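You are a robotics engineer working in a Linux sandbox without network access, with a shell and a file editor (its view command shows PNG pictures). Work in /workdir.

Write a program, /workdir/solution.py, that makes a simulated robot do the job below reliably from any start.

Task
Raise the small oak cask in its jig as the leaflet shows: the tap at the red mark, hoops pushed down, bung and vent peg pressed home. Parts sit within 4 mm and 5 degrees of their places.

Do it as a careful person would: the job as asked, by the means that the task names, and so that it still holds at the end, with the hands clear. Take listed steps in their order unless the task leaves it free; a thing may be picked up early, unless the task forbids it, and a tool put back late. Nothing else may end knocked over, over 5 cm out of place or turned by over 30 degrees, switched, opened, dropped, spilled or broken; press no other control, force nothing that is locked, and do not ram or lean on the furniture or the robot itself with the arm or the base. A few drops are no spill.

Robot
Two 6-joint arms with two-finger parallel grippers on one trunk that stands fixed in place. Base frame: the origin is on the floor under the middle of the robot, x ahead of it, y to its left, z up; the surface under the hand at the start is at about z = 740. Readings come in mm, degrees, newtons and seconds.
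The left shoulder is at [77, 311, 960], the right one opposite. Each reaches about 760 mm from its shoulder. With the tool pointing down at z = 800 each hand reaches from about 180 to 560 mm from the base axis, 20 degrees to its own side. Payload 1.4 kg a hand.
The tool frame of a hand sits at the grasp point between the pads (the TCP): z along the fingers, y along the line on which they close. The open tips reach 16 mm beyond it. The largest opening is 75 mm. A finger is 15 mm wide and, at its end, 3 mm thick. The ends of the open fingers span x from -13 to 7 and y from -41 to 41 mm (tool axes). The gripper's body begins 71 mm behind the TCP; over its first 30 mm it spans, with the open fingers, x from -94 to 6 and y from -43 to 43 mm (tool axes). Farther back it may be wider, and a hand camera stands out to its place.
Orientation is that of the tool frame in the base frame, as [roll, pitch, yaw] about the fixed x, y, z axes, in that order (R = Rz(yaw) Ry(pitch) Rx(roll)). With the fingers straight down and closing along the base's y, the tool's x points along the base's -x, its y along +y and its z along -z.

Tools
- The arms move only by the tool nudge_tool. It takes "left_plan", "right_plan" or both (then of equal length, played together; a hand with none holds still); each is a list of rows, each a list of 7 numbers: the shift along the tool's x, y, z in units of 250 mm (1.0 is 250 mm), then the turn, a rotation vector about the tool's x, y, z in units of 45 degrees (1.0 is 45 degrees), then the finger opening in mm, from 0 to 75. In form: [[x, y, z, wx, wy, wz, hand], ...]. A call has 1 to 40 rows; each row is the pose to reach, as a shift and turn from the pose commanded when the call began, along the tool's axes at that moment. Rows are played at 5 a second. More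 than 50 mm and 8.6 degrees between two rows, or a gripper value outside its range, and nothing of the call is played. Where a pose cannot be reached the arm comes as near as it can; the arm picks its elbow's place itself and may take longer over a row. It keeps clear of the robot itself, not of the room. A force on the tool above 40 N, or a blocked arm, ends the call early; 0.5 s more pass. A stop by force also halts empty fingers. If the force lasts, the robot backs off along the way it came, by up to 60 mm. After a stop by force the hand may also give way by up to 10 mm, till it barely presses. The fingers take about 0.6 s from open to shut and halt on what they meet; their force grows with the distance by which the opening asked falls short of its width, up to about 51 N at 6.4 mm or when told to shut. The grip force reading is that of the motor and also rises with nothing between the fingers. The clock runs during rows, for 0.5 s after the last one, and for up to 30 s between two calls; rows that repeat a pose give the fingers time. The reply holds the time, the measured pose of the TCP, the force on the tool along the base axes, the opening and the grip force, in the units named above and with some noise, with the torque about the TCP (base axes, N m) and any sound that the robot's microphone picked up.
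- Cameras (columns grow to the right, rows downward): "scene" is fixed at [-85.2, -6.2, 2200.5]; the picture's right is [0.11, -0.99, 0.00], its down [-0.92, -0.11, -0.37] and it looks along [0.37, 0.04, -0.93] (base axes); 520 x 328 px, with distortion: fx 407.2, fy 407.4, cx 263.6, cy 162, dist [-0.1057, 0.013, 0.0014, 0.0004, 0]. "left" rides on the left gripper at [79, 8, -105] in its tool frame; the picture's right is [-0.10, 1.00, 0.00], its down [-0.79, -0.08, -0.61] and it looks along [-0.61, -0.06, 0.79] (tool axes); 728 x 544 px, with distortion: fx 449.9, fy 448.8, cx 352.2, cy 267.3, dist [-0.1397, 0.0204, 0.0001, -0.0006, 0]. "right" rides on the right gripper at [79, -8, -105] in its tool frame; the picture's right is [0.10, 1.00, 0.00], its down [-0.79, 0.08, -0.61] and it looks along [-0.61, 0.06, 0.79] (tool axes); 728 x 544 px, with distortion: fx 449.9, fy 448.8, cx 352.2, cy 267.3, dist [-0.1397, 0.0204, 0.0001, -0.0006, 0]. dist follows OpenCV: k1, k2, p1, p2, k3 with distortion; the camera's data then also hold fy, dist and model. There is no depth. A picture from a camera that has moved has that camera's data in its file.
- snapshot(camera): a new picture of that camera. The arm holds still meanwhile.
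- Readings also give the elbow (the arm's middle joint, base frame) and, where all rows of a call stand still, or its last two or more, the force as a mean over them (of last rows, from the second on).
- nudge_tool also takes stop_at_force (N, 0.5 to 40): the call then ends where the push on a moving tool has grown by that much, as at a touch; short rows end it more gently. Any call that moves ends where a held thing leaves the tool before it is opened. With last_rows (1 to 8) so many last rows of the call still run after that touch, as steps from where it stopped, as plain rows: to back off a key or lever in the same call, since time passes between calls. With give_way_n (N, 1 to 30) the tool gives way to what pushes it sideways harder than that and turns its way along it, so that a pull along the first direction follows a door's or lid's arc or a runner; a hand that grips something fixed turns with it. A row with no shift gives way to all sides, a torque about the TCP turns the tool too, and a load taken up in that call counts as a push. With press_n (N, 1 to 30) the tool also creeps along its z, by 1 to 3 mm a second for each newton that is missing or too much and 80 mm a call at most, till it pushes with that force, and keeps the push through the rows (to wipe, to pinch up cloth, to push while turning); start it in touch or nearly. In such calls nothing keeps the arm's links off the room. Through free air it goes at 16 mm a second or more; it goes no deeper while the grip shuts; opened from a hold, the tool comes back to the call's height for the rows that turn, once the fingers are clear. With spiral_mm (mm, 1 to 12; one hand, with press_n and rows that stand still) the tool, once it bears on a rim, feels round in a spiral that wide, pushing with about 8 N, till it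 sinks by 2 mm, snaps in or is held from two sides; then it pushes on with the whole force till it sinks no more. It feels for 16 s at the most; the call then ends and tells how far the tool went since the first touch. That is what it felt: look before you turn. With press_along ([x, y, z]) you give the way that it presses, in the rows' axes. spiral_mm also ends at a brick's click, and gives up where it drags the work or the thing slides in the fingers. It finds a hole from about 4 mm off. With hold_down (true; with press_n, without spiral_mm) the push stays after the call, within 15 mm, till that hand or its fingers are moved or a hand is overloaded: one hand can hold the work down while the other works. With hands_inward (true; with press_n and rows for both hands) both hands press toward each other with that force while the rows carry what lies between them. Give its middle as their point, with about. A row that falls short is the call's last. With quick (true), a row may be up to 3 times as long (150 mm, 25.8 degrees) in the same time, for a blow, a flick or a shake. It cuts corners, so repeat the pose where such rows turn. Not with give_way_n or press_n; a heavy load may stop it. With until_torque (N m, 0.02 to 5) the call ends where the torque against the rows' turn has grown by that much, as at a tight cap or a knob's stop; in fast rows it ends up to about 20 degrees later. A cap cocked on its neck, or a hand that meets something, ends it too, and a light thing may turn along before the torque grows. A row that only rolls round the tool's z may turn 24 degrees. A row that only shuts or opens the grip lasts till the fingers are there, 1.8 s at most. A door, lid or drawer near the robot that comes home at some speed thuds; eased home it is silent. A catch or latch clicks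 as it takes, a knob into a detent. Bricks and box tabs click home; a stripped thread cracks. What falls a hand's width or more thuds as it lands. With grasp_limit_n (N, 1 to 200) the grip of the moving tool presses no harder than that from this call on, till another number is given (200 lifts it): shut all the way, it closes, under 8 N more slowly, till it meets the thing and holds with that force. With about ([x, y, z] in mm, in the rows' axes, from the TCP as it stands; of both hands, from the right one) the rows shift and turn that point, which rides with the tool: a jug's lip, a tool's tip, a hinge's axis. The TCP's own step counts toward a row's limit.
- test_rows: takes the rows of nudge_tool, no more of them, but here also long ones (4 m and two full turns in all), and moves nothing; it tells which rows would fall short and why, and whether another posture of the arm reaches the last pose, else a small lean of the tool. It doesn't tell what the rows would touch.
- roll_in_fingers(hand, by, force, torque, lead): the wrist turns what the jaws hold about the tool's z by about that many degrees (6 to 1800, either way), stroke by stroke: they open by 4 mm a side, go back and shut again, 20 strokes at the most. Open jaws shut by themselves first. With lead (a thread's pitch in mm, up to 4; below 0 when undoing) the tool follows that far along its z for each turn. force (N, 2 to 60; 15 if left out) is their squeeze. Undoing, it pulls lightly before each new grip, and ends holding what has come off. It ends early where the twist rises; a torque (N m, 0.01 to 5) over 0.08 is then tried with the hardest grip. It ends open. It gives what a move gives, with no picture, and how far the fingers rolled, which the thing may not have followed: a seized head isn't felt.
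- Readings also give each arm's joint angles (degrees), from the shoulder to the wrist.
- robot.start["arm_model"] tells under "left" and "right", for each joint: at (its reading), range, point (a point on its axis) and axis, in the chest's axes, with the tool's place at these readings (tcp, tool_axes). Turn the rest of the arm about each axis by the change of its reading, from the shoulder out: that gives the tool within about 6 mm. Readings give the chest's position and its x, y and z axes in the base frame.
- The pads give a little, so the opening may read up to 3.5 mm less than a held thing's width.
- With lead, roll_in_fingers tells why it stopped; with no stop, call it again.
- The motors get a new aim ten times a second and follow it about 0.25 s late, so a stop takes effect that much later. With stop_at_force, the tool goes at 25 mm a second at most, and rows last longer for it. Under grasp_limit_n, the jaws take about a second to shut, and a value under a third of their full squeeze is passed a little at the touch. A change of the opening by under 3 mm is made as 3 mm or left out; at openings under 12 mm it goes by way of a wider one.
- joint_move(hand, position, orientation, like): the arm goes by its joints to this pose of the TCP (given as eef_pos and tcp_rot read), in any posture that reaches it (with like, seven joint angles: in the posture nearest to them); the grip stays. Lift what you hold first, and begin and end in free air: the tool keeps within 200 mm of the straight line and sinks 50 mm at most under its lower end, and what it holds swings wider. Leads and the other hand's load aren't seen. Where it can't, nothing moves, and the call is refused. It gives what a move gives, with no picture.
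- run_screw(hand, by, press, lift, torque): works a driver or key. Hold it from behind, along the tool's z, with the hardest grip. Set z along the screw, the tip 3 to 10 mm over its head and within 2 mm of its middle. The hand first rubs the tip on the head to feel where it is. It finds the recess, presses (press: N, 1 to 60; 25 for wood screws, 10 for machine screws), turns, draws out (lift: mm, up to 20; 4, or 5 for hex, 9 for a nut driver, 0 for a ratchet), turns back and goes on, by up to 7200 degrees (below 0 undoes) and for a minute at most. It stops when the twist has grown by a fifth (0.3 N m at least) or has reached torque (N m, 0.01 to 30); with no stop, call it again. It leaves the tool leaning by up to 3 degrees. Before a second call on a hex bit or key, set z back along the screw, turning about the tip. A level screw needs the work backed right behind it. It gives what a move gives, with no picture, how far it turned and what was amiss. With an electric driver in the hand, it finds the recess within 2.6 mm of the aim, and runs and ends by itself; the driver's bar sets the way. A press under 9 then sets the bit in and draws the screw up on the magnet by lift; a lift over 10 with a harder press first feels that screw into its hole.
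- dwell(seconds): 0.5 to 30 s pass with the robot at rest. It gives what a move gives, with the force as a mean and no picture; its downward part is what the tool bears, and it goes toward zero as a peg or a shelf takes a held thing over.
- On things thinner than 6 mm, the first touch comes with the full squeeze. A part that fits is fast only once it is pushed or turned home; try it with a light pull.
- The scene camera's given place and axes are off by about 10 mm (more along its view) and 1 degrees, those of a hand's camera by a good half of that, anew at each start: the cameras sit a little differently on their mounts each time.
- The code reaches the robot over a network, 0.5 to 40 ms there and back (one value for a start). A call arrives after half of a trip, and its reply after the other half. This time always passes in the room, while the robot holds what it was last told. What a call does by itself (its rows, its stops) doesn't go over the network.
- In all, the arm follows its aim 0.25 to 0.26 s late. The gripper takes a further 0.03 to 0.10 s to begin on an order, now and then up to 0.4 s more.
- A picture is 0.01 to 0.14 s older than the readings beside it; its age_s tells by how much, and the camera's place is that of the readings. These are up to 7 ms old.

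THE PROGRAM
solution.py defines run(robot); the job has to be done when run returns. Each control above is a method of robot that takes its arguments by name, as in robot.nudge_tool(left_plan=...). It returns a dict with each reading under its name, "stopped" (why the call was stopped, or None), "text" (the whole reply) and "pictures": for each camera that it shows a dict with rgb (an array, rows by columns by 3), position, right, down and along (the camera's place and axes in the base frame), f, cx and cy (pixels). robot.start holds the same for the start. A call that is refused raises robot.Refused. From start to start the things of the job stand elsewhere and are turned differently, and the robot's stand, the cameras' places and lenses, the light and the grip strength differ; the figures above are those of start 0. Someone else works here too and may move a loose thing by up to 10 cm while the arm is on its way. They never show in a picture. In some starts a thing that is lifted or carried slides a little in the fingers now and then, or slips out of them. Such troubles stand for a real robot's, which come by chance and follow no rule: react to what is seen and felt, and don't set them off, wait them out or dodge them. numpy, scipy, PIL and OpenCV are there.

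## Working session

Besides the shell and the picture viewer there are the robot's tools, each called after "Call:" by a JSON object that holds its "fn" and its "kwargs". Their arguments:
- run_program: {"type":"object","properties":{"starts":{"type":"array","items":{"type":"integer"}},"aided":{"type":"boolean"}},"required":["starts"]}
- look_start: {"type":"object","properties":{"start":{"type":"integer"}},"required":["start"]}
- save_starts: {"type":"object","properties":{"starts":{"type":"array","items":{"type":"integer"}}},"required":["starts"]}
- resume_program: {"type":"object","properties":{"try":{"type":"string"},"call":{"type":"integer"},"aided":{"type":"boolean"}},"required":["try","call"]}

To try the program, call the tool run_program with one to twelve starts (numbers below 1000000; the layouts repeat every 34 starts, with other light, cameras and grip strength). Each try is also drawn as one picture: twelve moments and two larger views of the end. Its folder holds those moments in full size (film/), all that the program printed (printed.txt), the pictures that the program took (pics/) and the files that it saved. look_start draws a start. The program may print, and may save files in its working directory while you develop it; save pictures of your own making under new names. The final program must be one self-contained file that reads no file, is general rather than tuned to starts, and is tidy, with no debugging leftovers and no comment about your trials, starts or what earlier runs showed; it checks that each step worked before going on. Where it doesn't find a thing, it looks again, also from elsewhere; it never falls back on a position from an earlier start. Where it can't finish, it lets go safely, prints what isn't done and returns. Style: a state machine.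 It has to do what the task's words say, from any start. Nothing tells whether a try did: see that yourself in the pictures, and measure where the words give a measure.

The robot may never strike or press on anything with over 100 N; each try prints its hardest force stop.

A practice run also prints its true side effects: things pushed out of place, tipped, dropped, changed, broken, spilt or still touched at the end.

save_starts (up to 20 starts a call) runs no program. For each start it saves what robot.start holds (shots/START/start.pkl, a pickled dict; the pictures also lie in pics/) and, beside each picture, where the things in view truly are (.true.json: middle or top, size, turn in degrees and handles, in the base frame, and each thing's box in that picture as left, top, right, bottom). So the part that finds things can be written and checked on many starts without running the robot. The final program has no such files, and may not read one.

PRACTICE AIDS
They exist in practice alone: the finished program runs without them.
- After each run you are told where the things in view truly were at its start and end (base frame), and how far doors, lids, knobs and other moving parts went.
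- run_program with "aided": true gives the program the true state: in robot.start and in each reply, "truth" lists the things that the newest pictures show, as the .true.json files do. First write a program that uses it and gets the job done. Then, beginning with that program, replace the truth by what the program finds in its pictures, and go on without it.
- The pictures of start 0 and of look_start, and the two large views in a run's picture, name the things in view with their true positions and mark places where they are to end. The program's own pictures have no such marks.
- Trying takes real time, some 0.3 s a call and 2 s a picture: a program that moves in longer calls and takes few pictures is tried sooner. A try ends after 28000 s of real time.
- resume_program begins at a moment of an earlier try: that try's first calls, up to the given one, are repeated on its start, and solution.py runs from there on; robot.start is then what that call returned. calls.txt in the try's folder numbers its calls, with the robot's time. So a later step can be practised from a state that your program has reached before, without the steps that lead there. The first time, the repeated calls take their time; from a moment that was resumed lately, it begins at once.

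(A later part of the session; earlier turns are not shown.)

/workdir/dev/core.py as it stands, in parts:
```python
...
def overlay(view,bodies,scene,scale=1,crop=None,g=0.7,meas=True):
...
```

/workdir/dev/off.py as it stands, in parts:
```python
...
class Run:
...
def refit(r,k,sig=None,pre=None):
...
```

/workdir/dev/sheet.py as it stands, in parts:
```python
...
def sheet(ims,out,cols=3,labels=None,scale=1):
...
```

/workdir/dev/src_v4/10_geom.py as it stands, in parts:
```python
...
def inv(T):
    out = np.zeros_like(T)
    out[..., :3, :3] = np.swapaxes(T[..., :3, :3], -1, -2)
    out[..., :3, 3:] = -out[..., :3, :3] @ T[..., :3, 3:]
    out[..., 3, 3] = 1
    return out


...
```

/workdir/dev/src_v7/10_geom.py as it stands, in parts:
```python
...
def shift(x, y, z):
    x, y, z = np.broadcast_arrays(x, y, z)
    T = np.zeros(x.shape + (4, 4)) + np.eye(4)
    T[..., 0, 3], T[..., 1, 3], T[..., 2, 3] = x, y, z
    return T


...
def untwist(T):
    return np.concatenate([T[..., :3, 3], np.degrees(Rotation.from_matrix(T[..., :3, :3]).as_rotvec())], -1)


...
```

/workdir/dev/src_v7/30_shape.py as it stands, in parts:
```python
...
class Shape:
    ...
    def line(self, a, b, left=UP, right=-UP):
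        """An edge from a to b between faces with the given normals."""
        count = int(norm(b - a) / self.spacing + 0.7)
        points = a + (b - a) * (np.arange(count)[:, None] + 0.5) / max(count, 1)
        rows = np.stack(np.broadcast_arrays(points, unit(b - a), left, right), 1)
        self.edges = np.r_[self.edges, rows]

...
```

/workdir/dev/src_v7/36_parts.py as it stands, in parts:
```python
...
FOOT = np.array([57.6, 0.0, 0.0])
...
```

```bash
cd /workdir/dev; cat > t39.py <<'E'
from off import *
for run in ['047_start0','047_start5','048_start34','048_start41','048_start47','048_start55']:
    r=Run(run); line=[]
    for k,f in enumerate(r.fits):
        names=[f['B'][i][0] for i in f['bodies']]
        if f['by']=='locate' and names[0].endswith('rack') and r.fits[k-1]['by']=='align':
            b=f['B'][f['bodies'][-1]]; d=untwist(inv(b[2]@shift(*FOOT))@b[3]@shift(*FOOT)); R=f['res']
            line.append('%d:r%.1f/%d s%.1f/%.1f l%+.0f y%+.0f'%(k,R[0]['share'],R[0]['count'],R[-1]['share'],R[-1]['faint'],d[4],d[5]))
    print(run,' | '.join(line))
E
python t39.py
```

```text
047_start0 70:r1.0/62 s0.8/0.6 l+1 y-0 | 73:r1.0/61 s0.9/0.6 l+0 y+0 | 83:r0.0/0 s0.6/0.7 l-2 y-1 | 86:r0.0/0 s0.6/0.7 l+0 y+1 | 101:r1.0/62 s0.8/0.5 l+0 y-0 | 104:r1.0/57 s0.8/0.5 l+0 y+0 | 115:r1.0/69 s0.9/0.4 l+0 y-1 | 118:r1.0/64 s0.9/0.4 l+0 y+0 | 128:r0.0/0 s0.7/0.5 l-1 y-0 | 131:r0.0/0 s0.7/0.5 l-0 y-1 | 141:r1.0/36 s0.9/0.4 l+1 y+0 | 144:r1.0/38 s0.9/0.5 l+0 y-0 | 154:r0.8/10 s0.9/0.4 l-1 y-0 | 157:r0.8/12 s0.9/0.4 l+0 y+0 | 170:r1.0/44 s0.7/0.6 l+3 y-2 | 173:r1.0/57 s0.2/0.5 l+1 y+0 | 189:r0.8/13 s0.7/0.7 l-0 y+0 | 192:r0.9/19 s0.6/0.6 l+0 y+1 | 208:r0.9/22 s0.9/0.6 l-0 y+1 | 211:r0.9/30 s0.9/0.4 l-0 y-1
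047_start5 69:r0.0/0 s0.9/0.4 l+0 y+0 | 72:r0.0/0 s0.9/0.4 l+0 y-0 | 85:r0.9/50 s0.8/0.6 l+1 y+1 | 88:r0.9/42 s0.9/0.6 l+0 y-1 | 101:r1.0/48 s0.8/0.5 l+1 y-1 | 104:r0.9/28 s0.8/0.4 l+0 y+0 | 129:r0.9/26 s0.8/0.5 l+0 y+0 | 132:r0.9/25 s0.9/0.5 l+0 y+1 | 143:r1.0/47 s0.9/0.5 l+1 y-0 | 146:r1.0/48 s1.0/0.4 l+0 y+0 | 158:r1.0/64 s0.9/0.4 l+2 y+0 | 161:r1.0/65 s0.9/0.4 l+0 y-0 | 171:r0.9/12 s0.9/0.6 l+0 y+0 | 174:r0.9/12 s0.9/0.6 l+0 y-0 | 186:r1.0/36 s0.8/0.6 l+1 y+1 | 189:r1.0/39 s0.9/0.5 l-0 y-1 | 201:r0.0/0 s0.8/0.7 l-0 y+1 | 203:r0.0/0 s0.8/0.6 l-0 y+0 | 216:r0.9/18 s0.9/0.6 l-0 y+1 | 219:r0.9/20 s0.9/0.6 l-0 y-0
048_start34 70:r1.0/62 s0.1/0.6 l+2 y-0 | 73:r1.0/61 s0.1/0.6 l-0 y+1 | 85:r0.0/0 s0.6/0.5 l+1 y-0 | 88:r0.0/0 s0.6/0.6 l+0 y-0 | 100:r1.0/56 s0.8/0.6 l+1 y+0 | 103:r1.0/55 s0.8/0.6 l+0 y+0 | 113:r1.0/65 s0.9/0.6 l+1 y-0 | 116:r1.0/66 s0.9/0.7 l+0 y+0 | 126:r0.0/0 s0.7/0.6 l+0 y-1 | 129:r0.0/0 s0.7/0.6 l-0 y+0 | 140:r1.0/35 s0.9/0.6 l-1 y+0 | 143:r1.0/38 s0.9/0.6 l+0 y+0 | 154:r0.8/11 s0.9/0.6 l-1 y-0 | 157:r0.9/13 s0.9/0.6 l+0 y-0 | 169:r0.9/42 s0.6/0.6 l+3 y-2 | 172:r1.0/59 s0.5/0.5 l-0 y+0 | 184:r0.9/16 s0.7/0.6 l+0 y+0 | 187:r0.9/20 s0.5/0.6 l+0 y+0 | 248:r0.9/31 s0.8/0.5 l-0 y+0 | 251:r1.0/34 s0.8/0.5 l+0 y-0
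048_start41 69:r0.9/37 s0.9/0.4 l+0 y-0 | 72:r0.9/35 s0.6/0.3 l-1 y-3 | 116:r1.0/37 s0.8/0.4 l-0 y-1 | 119:r0.9/34 s0.5/0.5 l-1 y-4 | 129:r0.5/27 s0.0/0.3 l+0 y-1 | 173:r0.9/28 s0.7/0.6 l+0 y+1 | 176:r0.9/16 s0.6/0.6 l-0 y+0 | 199:r1.0/45 s0.8/0.5 l+2 y-1 | 202:r0.9/34 s0.9/0.5 l+0 y-1 | 225:r0.9/30 s0.8/0.6 l+2 y-1 | 228:r0.9/32 s0.9/0.5 l+0 y+0 | 241:r0.9/17 s0.8/0.6 l+0 y-1 | 244:r0.9/17 s0.6/0.6 l-0 y-0 | 255:r1.0/45 s0.9/0.5 l-1 y-0 | 258:r1.0/45 s0.8/0.5 l-0 y+0 | 269:r0.8/8 s0.9/0.6 l+0 y+0 | 272:r0.8/10 s0.8/0.6 l+0 y-0 | 286:r0.9/19 s0.9/0.6 l-0 y+0 | 289:r0.9/21 s0.9/0.5 l-1 y-0 | 301:r0.9/30 s0.8/0.6 l+0 y-0 | 304:r0.9/32 s0.9/0.6 l+0 y+1 | 317:r0.8/8 s0.8/0.6 l+0 y+1 | 320:r0.8/10 s0.8/0.6 l+0 y+0
048_start47 68:r1.0/68 s0.9/0.6 l+1 y+0 | 71:r1.0/72 s1.0/0.5 l+0 y-0 | 83:r0.0/0 s0.7/0.6 l-0 y-1 | 86:r0.0/0 s0.7/0.6 l-0 y-0 | 100:r1.0/64 s0.9/0.5 l+1 y-1 | 103:r1.0/52 s0.9/0.5 l+0 y+1 | 113:r1.0/46 s0.9/0.6 l-1 y+0 | 116:r1.0/45 s0.9/0.6 l+0 y+0 | 126:r0.9/27 s0.9/0.5 l+0 y+0 | 129:r0.9/29 s0.9/0.5 l+0 y+0 | 143:r0.0/0 s0.9/0.5 l+0 y+2 | 146:r0.0/0 s0.8/0.7 l+0 y-0 | 156:r0.9/18 s0.9/0.6 l-0 y-0 | 159:r0.9/20 s0.8/0.5 l+0 y-1 | 175:r1.0/56 s0.9/0.5 l+0 y+0 | 178:r1.0/58 s0.9/0.6 l-0 y-0 | 191:r0.8/11 s0.8/0.5 l-0 y+1 | 194:r0.9/15 s0.7/0.5 l+0 y-0 | 205:r0.9/32 s0.9/0.5 l-0 y-1 | 208:r1.0/35 s0.9/0.5 l-0 y+1
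048_start55 114:r0.9/34 s0.2/0.6 l-1 y-2 | 117:r0.9/34 s0.7/0.4 l+0 y-3 | 128:r0.1/18 s0.5/0.5 l+1 y-2 | 131:r0.0/20 s0.7/0.6 l+0 y-2 | 155:r0.4/8 s0.5/0.5 l-1 y-2 | 158:r0.5/10 s0.7/0.5 l+1 y-1 | 189:r0.7/6 s0.8/0.5 l+0 y+1 | 192:r0.8/7 s0.3/0.5 l+0 y-1 | 203:r1.0/51 s0.8/0.5 l+0 y-1 | 206:r0.9/26 s0.6/0.5 l-0 y+0 | 219:r0.9/30 s0.9/0.4 l-0 y-1 | 222:r0.9/32 s0.9/0.4 l+0 y-1 | 232:r0.8/8 s0.8/0.4 l-1 y-1 | 235:r0.8/10 s0.9/0.4 l+0 y-1 | 251:r0.0/0 s0.3/0.1 l+1 y+0 | 312:r0.0/0 s0.7/0.5 l-0 y-0 | 315:r0.0/0 s0.6/0.6 l-0 y-0 | 365:r0.9/13 s0.9/0.5 l+1 y-0 | 368:r0.9/15 s0.9/0.5 l+0 y+0
```

```bash
cd /workdir/dev; cat > t40.py <<'E'
from off import *
ims=[]
for run,k in [('048_start41',72),('048_start34',70),('048_start55',114),('047_start0',173)]:
    r=Run(run)
    for sig in (None,[1,1,0.3,0.6,1.5,0.2]):
        res,L,B,V,SC=refit(r,k,sig); bs=[B[i] for i in r.fits[k]['bodies']]
        print(run,k,[(round(res[b].share,2),round(res[b].faint,2),res[b].count) for b in bs],[l.state*l.sigma for l in L])
        ims.append(overlay(V[0],bs[-1:],SC[V[0]],2.2,(380,480)))
sheet(ims,'/workdir/pics/a.png',4,None,1)
E
python t40.py
```

```text
048_start41 72 [(np.float64(0.95), np.float64(0.0), 35), (np.float64(0.19), np.float64(0.66), 24), (np.float64(0.0), np.float64(0.0), 0), (np.float64(0.0), np.float64(0.0), 0), (np.float64(0.0), np.float64(0.0), 0), (np.float64(0.62), np.float64(0.32), 27)] [array([ 0.  ,  0.82,  0.13, -0.46, -0.59, -2.6 ]), array([ 0.3 , -0.22, -1.13,  0.17,  0.12, -0.13])]
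048_start41 72 [(np.float64(0.95), np.float64(0.0), 35), (np.float64(0.19), np.float64(0.66), 24), (np.float64(0.0), np.float64(0.0), 0), (np.float64(0.0), np.float64(0.0), 0), (np.float64(0.0), np.float64(0.0), 0), (np.float64(0.79), np.float64(0.53), 24)] [array([-0.09,  0.4 , -0.09, -0.37, -0.98,  0.01]), array([ 0.26, -0.28, -0.25,  0.13,  0.15, -0.16])]
048_start34 70 [(np.float64(0.97), np.float64(0.0), 61), (np.float64(0.5), np.float64(0.69), 8), (np.float64(0.28), np.float64(0.72), 3), (np.float64(0.33), np.float64(0.77), 4), (np.float64(0.9), np.float64(0.59), 19), (np.float64(0.13), np.float64(0.63), 25)] [array([ 1.67,  2.48,  0.11, -0.91,  1.62, -0.2 ]), array([-0.33,  1.9 ,  0.81,  0.01,  0.  , -0.07])]
048_start34 70 [(np.float64(0.98), np.float64(0.0), 59), (np.float64(0.53), np.float64(0.69), 7), (np.float64(0.27), np.float64(0.72), 3), (np.float64(0.42), np.float64(0.77), 5), (np.float64(0.89), np.float64(0.59), 18), (np.float64(0.4), np.float64(0.62), 25)] [array([-2.49,  2.17,  0.15, -0.96,  3.25, -0.01]), array([ 0.06,  0.56,  0.15, -0.02,  0.01, -0.07])]
048_start55 114 [(np.float64(0.94), np.float64(0.0), 34), (np.float64(0.03), np.float64(0.55), 13), (np.float64(0.0), np.float64(0.0), 0), (np.float64(0.0), np.float64(0.0), 0), (np.float64(0.0), np.float64(0.0), 0), (np.float64(0.25), np.float64(0.61), 25)] [array([ 2.21, -0.25,  0.05, -0.11, -0.65, -2.21]), array([-0.01, -0.38, -0.63,  0.25, -0.04,  0.08])]
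048_start55 114 [(np.float64(0.95), np.float64(0.0), 35), (np.float64(0.03), np.float64(0.56), 13), (np.float64(0.0), np.float64(0.0), 0), (np.float64(0.0), np.float64(0.0), 0), (np.float64(0.0), np.float64(0.0), 0), (np.float64(0.23), np.float64(0.58), 29)] [array([ 1.95,  0.59,  0.02, -0.33, -0.55, -0.1 ]), array([ 0.09,  0.09, -0.65,  0.14,  0.  ,  0.03])]
047_start0 173 [(np.float64(0.97), np.float64(0.0), 57), (np.float64(0.84), np.float64(0.76), 28), (np.float64(0.76), np.float64(0.7), 25), (np.float64(0.16), np.float64(0.53), 21)] [array([-1.45,  0.25,  0.22, -0.64,  1.11,  0.41]), array([ 0.18, -0.81, -0.59, -0.07,  0.  ,  0.03])]
047_start0 173 [(np.float64(0.97), np.float64(0.0), 58), (np.float64(0.83), np.float64(0.74), 28), (np.float64(0.79), np.float64(0.69), 27), (np.float64(0.25), np.float64(0.44), 18)] [array([-1.6 ,  0.05, -0.08,  0.12,  0.89, -0.1 ]), array([-0.02, -0.05, -0.05,  0.01,  0.03,  0.04])]
```

View /workdir/pics/a.png

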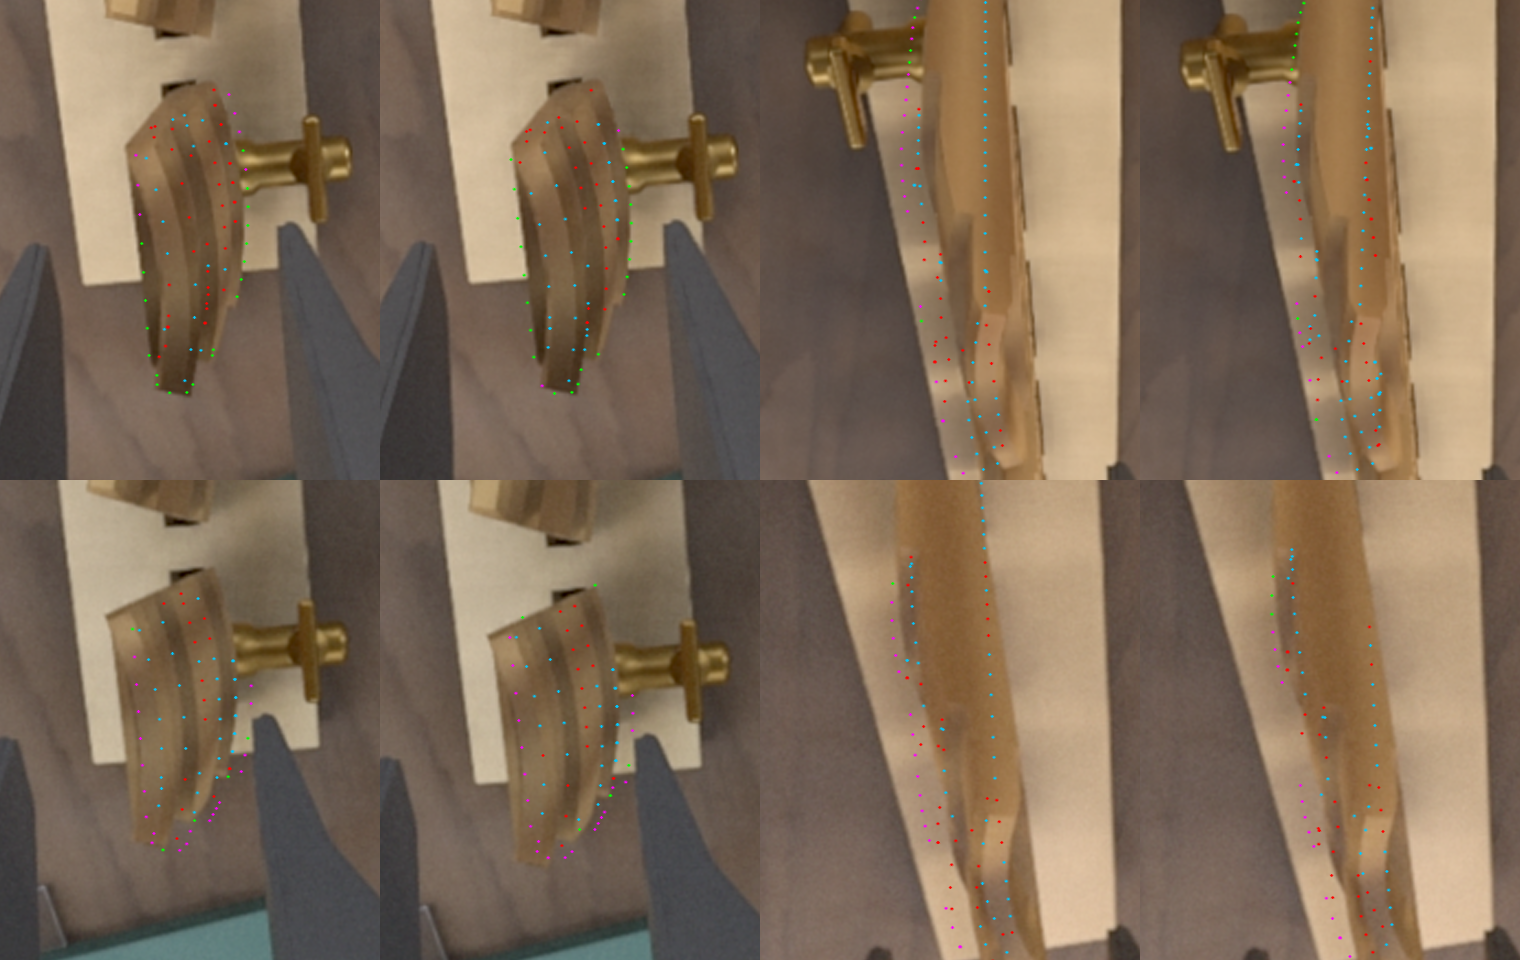

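```bash
cd /workdir/dev; wc -l src/*; cat src/80_handle*
```

```text
   112 src/10_geom.py
   144 src/20_kin.py
   155 src/30_shape.py
    23 src/35_parts.py
    51 src/36_parts.py
   300 src/40_sight.py
   312 src/50_arm.py
   178 src/60_cell.py
   122 src/65_find.py
    65 src/67_survey.py
   205 src/70_grasp.py
   124 src/75_plan.py
   245 src/80_handle.py
    88 src/82_fetch.py
   108 src/85_steps.py
   211 src/87_top.py
    97 src/89_search.py
   171 src/90_job.py
  2711 total


# ---------------------------------------------------------------- handling

IN_HAND = np.array([1.3, 1.2, 1.3, 0.5, 1.5, 0.5])
SLIDING = np.array([True, False, True, False, True, False])
STANDING = np.array([0.5, 1.2, 0.4, 0.5, 1.6, 0.8])


def footing(cell):
    """The jig and what lies at the foot of the cask, as marks for the cameras."""
    return [body for body in cell.group(cell.bodies["jig"]) if body.pose[2, 3] < TABLE + 40 and body not in cell.staves()]


def offset(target, body, point=(0, 0, 0)):
    """How far a point of a body is from where a target pose has it, in the target's axes."""
    return apply(inv(target) @ body.pose, point) - point


def loose_camera(view, middle, doubt, riders=()):
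    return Loose(view, doubt * np.array([1, 1, 0.6, 0.16, 0.16, 0.16]), inv(view.pose) @ shift(*middle), riders)


def align(cell, view, anchors, middle, doubt=3.0):
    """Corrects the pose of a fresh view, and of its arm near a point, against things whose places are known."""
    arm = cell.arms[view.hand]
    if anchors:
        loose = loose_camera(view, middle, doubt, [arm.held] if arm.held else [])
        if not any(seen(result, 0.55) for result in fit([view], anchors, cell.scene, [loose], [loose]).values()):
            loose.set(np.zeros(6))
    arm.local = view.pose @ inv(arm.calibration.tool(view.q) @ arm.calibration.mount())
    return view


def locate(cell, views, anchors, body, sigma, pivot=np.eye(4), doubt=3.0, wider=3.0):
    """Fits a body to fresh views, which are aligned with the anchors. Returns how well it fits; None if it is not seen.

    A poor fit is tried again with a wider sigma. If it stays poor, the body keeps its pose.
    """
    middle, anchors = body.centre(), [anchor for anchor in anchors if anchor is not body]
    for view in views:
        align(cell, view, anchors, middle, doubt)
    trials = [(0.45, None, {thing: thing.pose for thing in (body, *views)})]
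    for freedom, handicap in ((1.0, 0.0), (wider, 0.07)):
        loose = Loose(body, np.multiply(freedom, sigma), pivot)
        cameras = [loose_camera(view, middle, doubt) for view in views if anchors]
        result = fit(views, [*anchors, body], cell.scene, [loose, *cameras], [loose])[body]
        trials.append((result.overall - handicap, result, {thing: thing.pose for thing in (body, *views)}))
        for thing, at in trials[0][2].items():
            thing.pose = at
        if result.overall > 0.8:
            break
    _, result, poses = max(trials, key=lambda trial: trial[0])
    for thing, at in poses.items():
        thing.pose = at
    for view in views:
        align(cell, view, [], middle)
    for arm in cell.arms.values():
        if arm.held is body:
            arm.take(body)
        arm.carry()
    return result


def sight_held(cell, arm, eyes, anchors, doubt=1.0):
    """Corrects where an arm's load is, from the cameras of some arms.

    A load can slide far only in the plane of the pads, and the other arm's camera alone tells little else.
    """
    sigma = doubt * IN_HAND * np.where(SLIDING | (arm in eyes), 1, 0.3)
    views = [cell.look(eye) for eye in eyes]
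    return locate(cell, views, anchors, arm.held, sigma, inv(arm.grip) @ shift(0, 0, 10), wider=1 + 2 * SLIDING)


def go(cell, arm, posture, opening=None):
    """Travels to a posture; the other arm is parked first if it is in the way."""
    other = cell.other(arm)
    arm.local = np.eye(4)
    if not other.held and apart(arm.spheres(posture[None]), other.spheres(other.q))[0] < 45:
        cell.park(other)
    try:
        arm.travel(posture, opening)
    except NoWay:
        cell.park(other)
        arm.travel(posture, opening)


def watch(cell, arm, points, skip=(), planned=(), along=np.zeros(3), elevation=(15, 60)):
    """Brings an arm's camera to where it sees the points, clear of the postures planned for the other arm.

    A line of sight that follows the given direction is preferred. If there is no such place, the arm is parked.
    Returns whether it watches.
    """
    other, middle = cell.other(arm), points.mean(0)
    arm.local = np.eye(4)
    for distance in ((180, 300), (280, 430)):
        options = np.r_[[arm.q], cell.viewpoints(arm, middle, distance, elevation, 12000, 170)]
        for posture in planned:
            options = options[apart(arm.spheres(options), other.spheres(posture)) > 45] if len(options) else options
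        if not len(options):
            continue
        gaps, shown = arm.gaps(options), cell.visible(arm, options, points, skip).mean(1)
        sight = (arm.tool(options) @ arm.calibration.mount())[:, :3, 3] - middle
        merit = 8 * shown - norm(sight) / 100 - norm((options - arm.q) * arm.LEVER) / 700
        merit += 0.4 * (options == arm.q).all(1) + np.minimum(gaps, 40) / 30 + np.abs(unit(sight[:, :2]) @ along[:2])
        rise = np.degrees(np.arcsin(unit(sight)[:, 2]))
        able = (gaps > 18) & (shown > 0.2) & (rise > elevation[0] - 5) & (rise < elevation[1] + 5)
        for posture in options[able][np.argsort(-merit[able])[:3]]:
            with suppress(NoWay):
                if (posture != arm.q).any():
                    arm.travel(posture, 75)
                return True
    cell.park(arm)
    return False


def reach_for(cell, move):
    """Brings the open fingers round a part, looking at it twice on the way."""
    arm, body, pinch = move.arm, move.body, move.pinch
    in_jig = body.stand is cell.bodies["jig"]
    anchors = footing(cell) if in_jig else cell.group(body.stand)
    go(cell, arm, arm.calibration.solve(raised(body.pose @ move.grasp, pinch.lift))[0], pinch.opening)
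    for height, doubt in ((pinch.depth + 5, 4.0), (0, 1.5)):
        if body.shape in (STAVE, TAP_STAVE) and anchors:
            sigma, pivot = np.array([1, 1, 0.3, 0.5, 0.7, 1]) * (1 + in_jig * doubt / 4), shift(*FOOT)
        elif anchors:
            sigma, pivot = [1.5, 1.5, 0.5, 0.6, 0.6, 1], np.eye(4)
        else:
            sigma, pivot = doubt * np.array([1, 1, 0.6, 0.16, 0.16, 0.5]), shift(*apply(move.grasp, [0, 0, 10]))
        if not locate(cell, [cell.look(arm)], anchors, body, sigma, pivot, doubt):
            raise Trouble(f"the {body.name} is not where it was")
        arm.settle(raised(body.pose @ move.grasp, height), 1.5 + height / 8, (0, 0, 12), 2 if height else 3)


def grasp(cell, move):
    """Closes the fingers on a part and makes sure that they have it."""
    arm, body, pinch, hold = move.arm, move.body, move.pinch, move.hold
    reach_for(cell, move)
    arm.shut(pinch.width, squeeze=pinch.squeeze)
    if pinch is BY_FACES and not 6 < arm.width < 9.2:
        hold = raised(hold, 3.5 * np.sign(arm.width - 8))
        arm.set_opening(pinch.opening)
        arm.settle(body.pose @ hold, 1.5, (0, 0, 12), 2)
        arm.shut(pinch.width)
    if not 0.55 * pinch.width - 0.3 < arm.width < pinch.width + 4:
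        let_go(arm, pinch)
        raise Trouble(f"the fingers have missed the {body.name}")
    body.pose, body.stand = arm.tool() @ inv(hold), None
    arm.take(body)


def pick(cell, move):
    """Takes a part, from where it sits or from the other hand, and lifts it clear."""
    arm, giver, body = move.arm, cell.other(move.arm), move.body
    slot = slot_of(cell, body)
    away = move.pinch.lift * UP if slot is None else body.pose[:3, :3] @ way_in(cell, slot)
    grasp(cell, move)
    if giver.held is body:
        giver.take(None)
        giver.set_opening(65)
        giver.slide(giver.tool() @ shift(0, 0, -35))
    arm.ease(raised(arm.tool(), 24), fade=0)
    arm.slide(raised(arm.tool(), away - 24 * UP))


def bring(cell, move, targets):
    """Carries the held part to above the best of its targets, and returns that one."""
    arm, pinch = move.arm, move.pinch
    for hold in (inv(arm.grip), move.hold):
        index = cheapest(arm, arm.held, pinch, hold[None], np.zeros(1), targets)[2]
        if index is not None:
            go(cell, arm, arm.calibration.solve(raised(targets[index], pinch.lift) @ hold)[0])
            return targets[index]
    raise Trouble(f"the {arm.held.name} cannot be set down as it is held")


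def within_reach(arm, targets, point):
    """The least tip of the held part about one of its points that lets the arm reach all the targets."""
    a, b = grid(*[np.arange(-4, 4.1, 0.5)] * 2)
    tips = shift(*point) @ turn(0, a) @ turn(1, b) @ shift(*-point)
    room = arm.solve(targets[:, None] @ tips @ inv(arm.grip))[1].min(0)
    return tips[np.argmax(np.minimum(room, 5) - 0.7 * np.hypot(a, b))]


def steer(arm, target, point=(0, 0, 0), within=1.0, tries=3):
    """Moves the held part through free air to a pose, with most care for one of its points."""
    arm.settle(target @ inv(arm.grip), within, apply(arm.grip, point), tries)


def bear(arm, target, force, point=(0, 0, 0), fade=2, tremor=1.5):
    """Moves the held part to a pose while one of its points pushes with a force (N, in the pose's axes)."""
    arm.ease(target @ inv(arm.grip), 2.0, target[:3, :3] @ force, apply(arm.grip, point), fade, tremor)


def stir(arm, target, radius, down):
    """Rubs the held part round a pose under a light push, so that it finds its hole."""
    spiral = ring(radius, 0, 12)[np.arange(13) % 12] * np.interp(range(13), [0, 2, 8, 12], [0.3, 1, 1, 0])[:, None]
    arm.ease(target @ shift(*spiral.T) @ inv(arm.grip), 4.0, -down * UP, arm.grip[:3, 3], 2, 1.5)


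def let_go(arm, pinch):
    """Opens the fingers a little and lifts them off."""
    arm.take(None)
    arm.ease(arm.tool(), fade=4, tremor=1.2)
    arm.set_opening(pinch.width + RELEASE)
    arm.ease(raised(arm.tool(), pinch.depth + 4), fade=0, tremor=1.5)
    arm.slide(raised(arm.tool(), pinch.lift - pinch.depth - 4))


def back_off(arm):
    """Frees a hand that may be in touch with something: empty fingers open a little, and the hand rises."""
    if not arm.held and arm.opening < 1:
        arm.set_opening(arm.width + RELEASE)
    if arm.gaps(arm.q[None], skip=[arm.cell.other(arm)])[0] < 10:
        with suppress(Trouble):
            arm.slide(raised(arm.tool(), 25))


FINGERTIP = np.array([(x, y, 15.8) for x in (-3.9, 6.3) for y in (-1.6, 1.6)])


def poke(cell, body, spot, ways, force, flank=0.0):
    """Brings the closed fingertips down to a spot, and from there along some ways while they push on a body.

    It is the fingers' flank so high above their tips that keeps to the line. Returns whether an arm can do so.
    """
    toward, lean, roll = grid(np.arange(0, 360, 30), np.arange(5, 66, 10), np.arange(0, 360, 30))
    turns = turn(2, toward) @ turn(1, lean) @ turn(2, roll) @ DOWN
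    tips = FINGERTIP[(apply(turns, FINGERTIP) @ (unit(force) - 0.3 * UP)).argmax(1)]
    tools = shift(*(spot - flank * turns[:, :3, 2] / turns[:, 2:3, 2] * [1, 1, 0]).T) @ turns @ shift(*-tips.T)
    costs = [rate(arm, tools, 0, 30) + rate(arm, raised(tools, ways[-1]), 0, 0, [body], 0.5) for arm in cell.arms.values()]
    costs = np.array(costs) + (lean / 35) ** 2 - 2 * turns[:, :3, 2] @ unit(force)
    if np.isinf(costs).all():
        return False
    which, best = np.unravel_index(costs.argmin(), costs.shape)
    arm, tool = cell.arms[HANDS[which]], tools[best]
    go(cell, arm, arm.calibration.solve(raised(tool, 30))[0], 0)
    align(cell, cell.look(arm), cell.group(body.stand) or [body], spot, 2.0)
    arm.settle(tool, 2.0, tips[best], 2)
    for way in ways:
        arm.ease(raised(tool, way), 3.0, force, tips[best], 3, 1.6)
    relieved = raised(tool, ways[-1] - unit(force) * (ways[-1] @ unit(force)))
    arm.ease(relieved, 5.0, fade=0)
    arm.slide(raised(relieved, 30))
    return True
```

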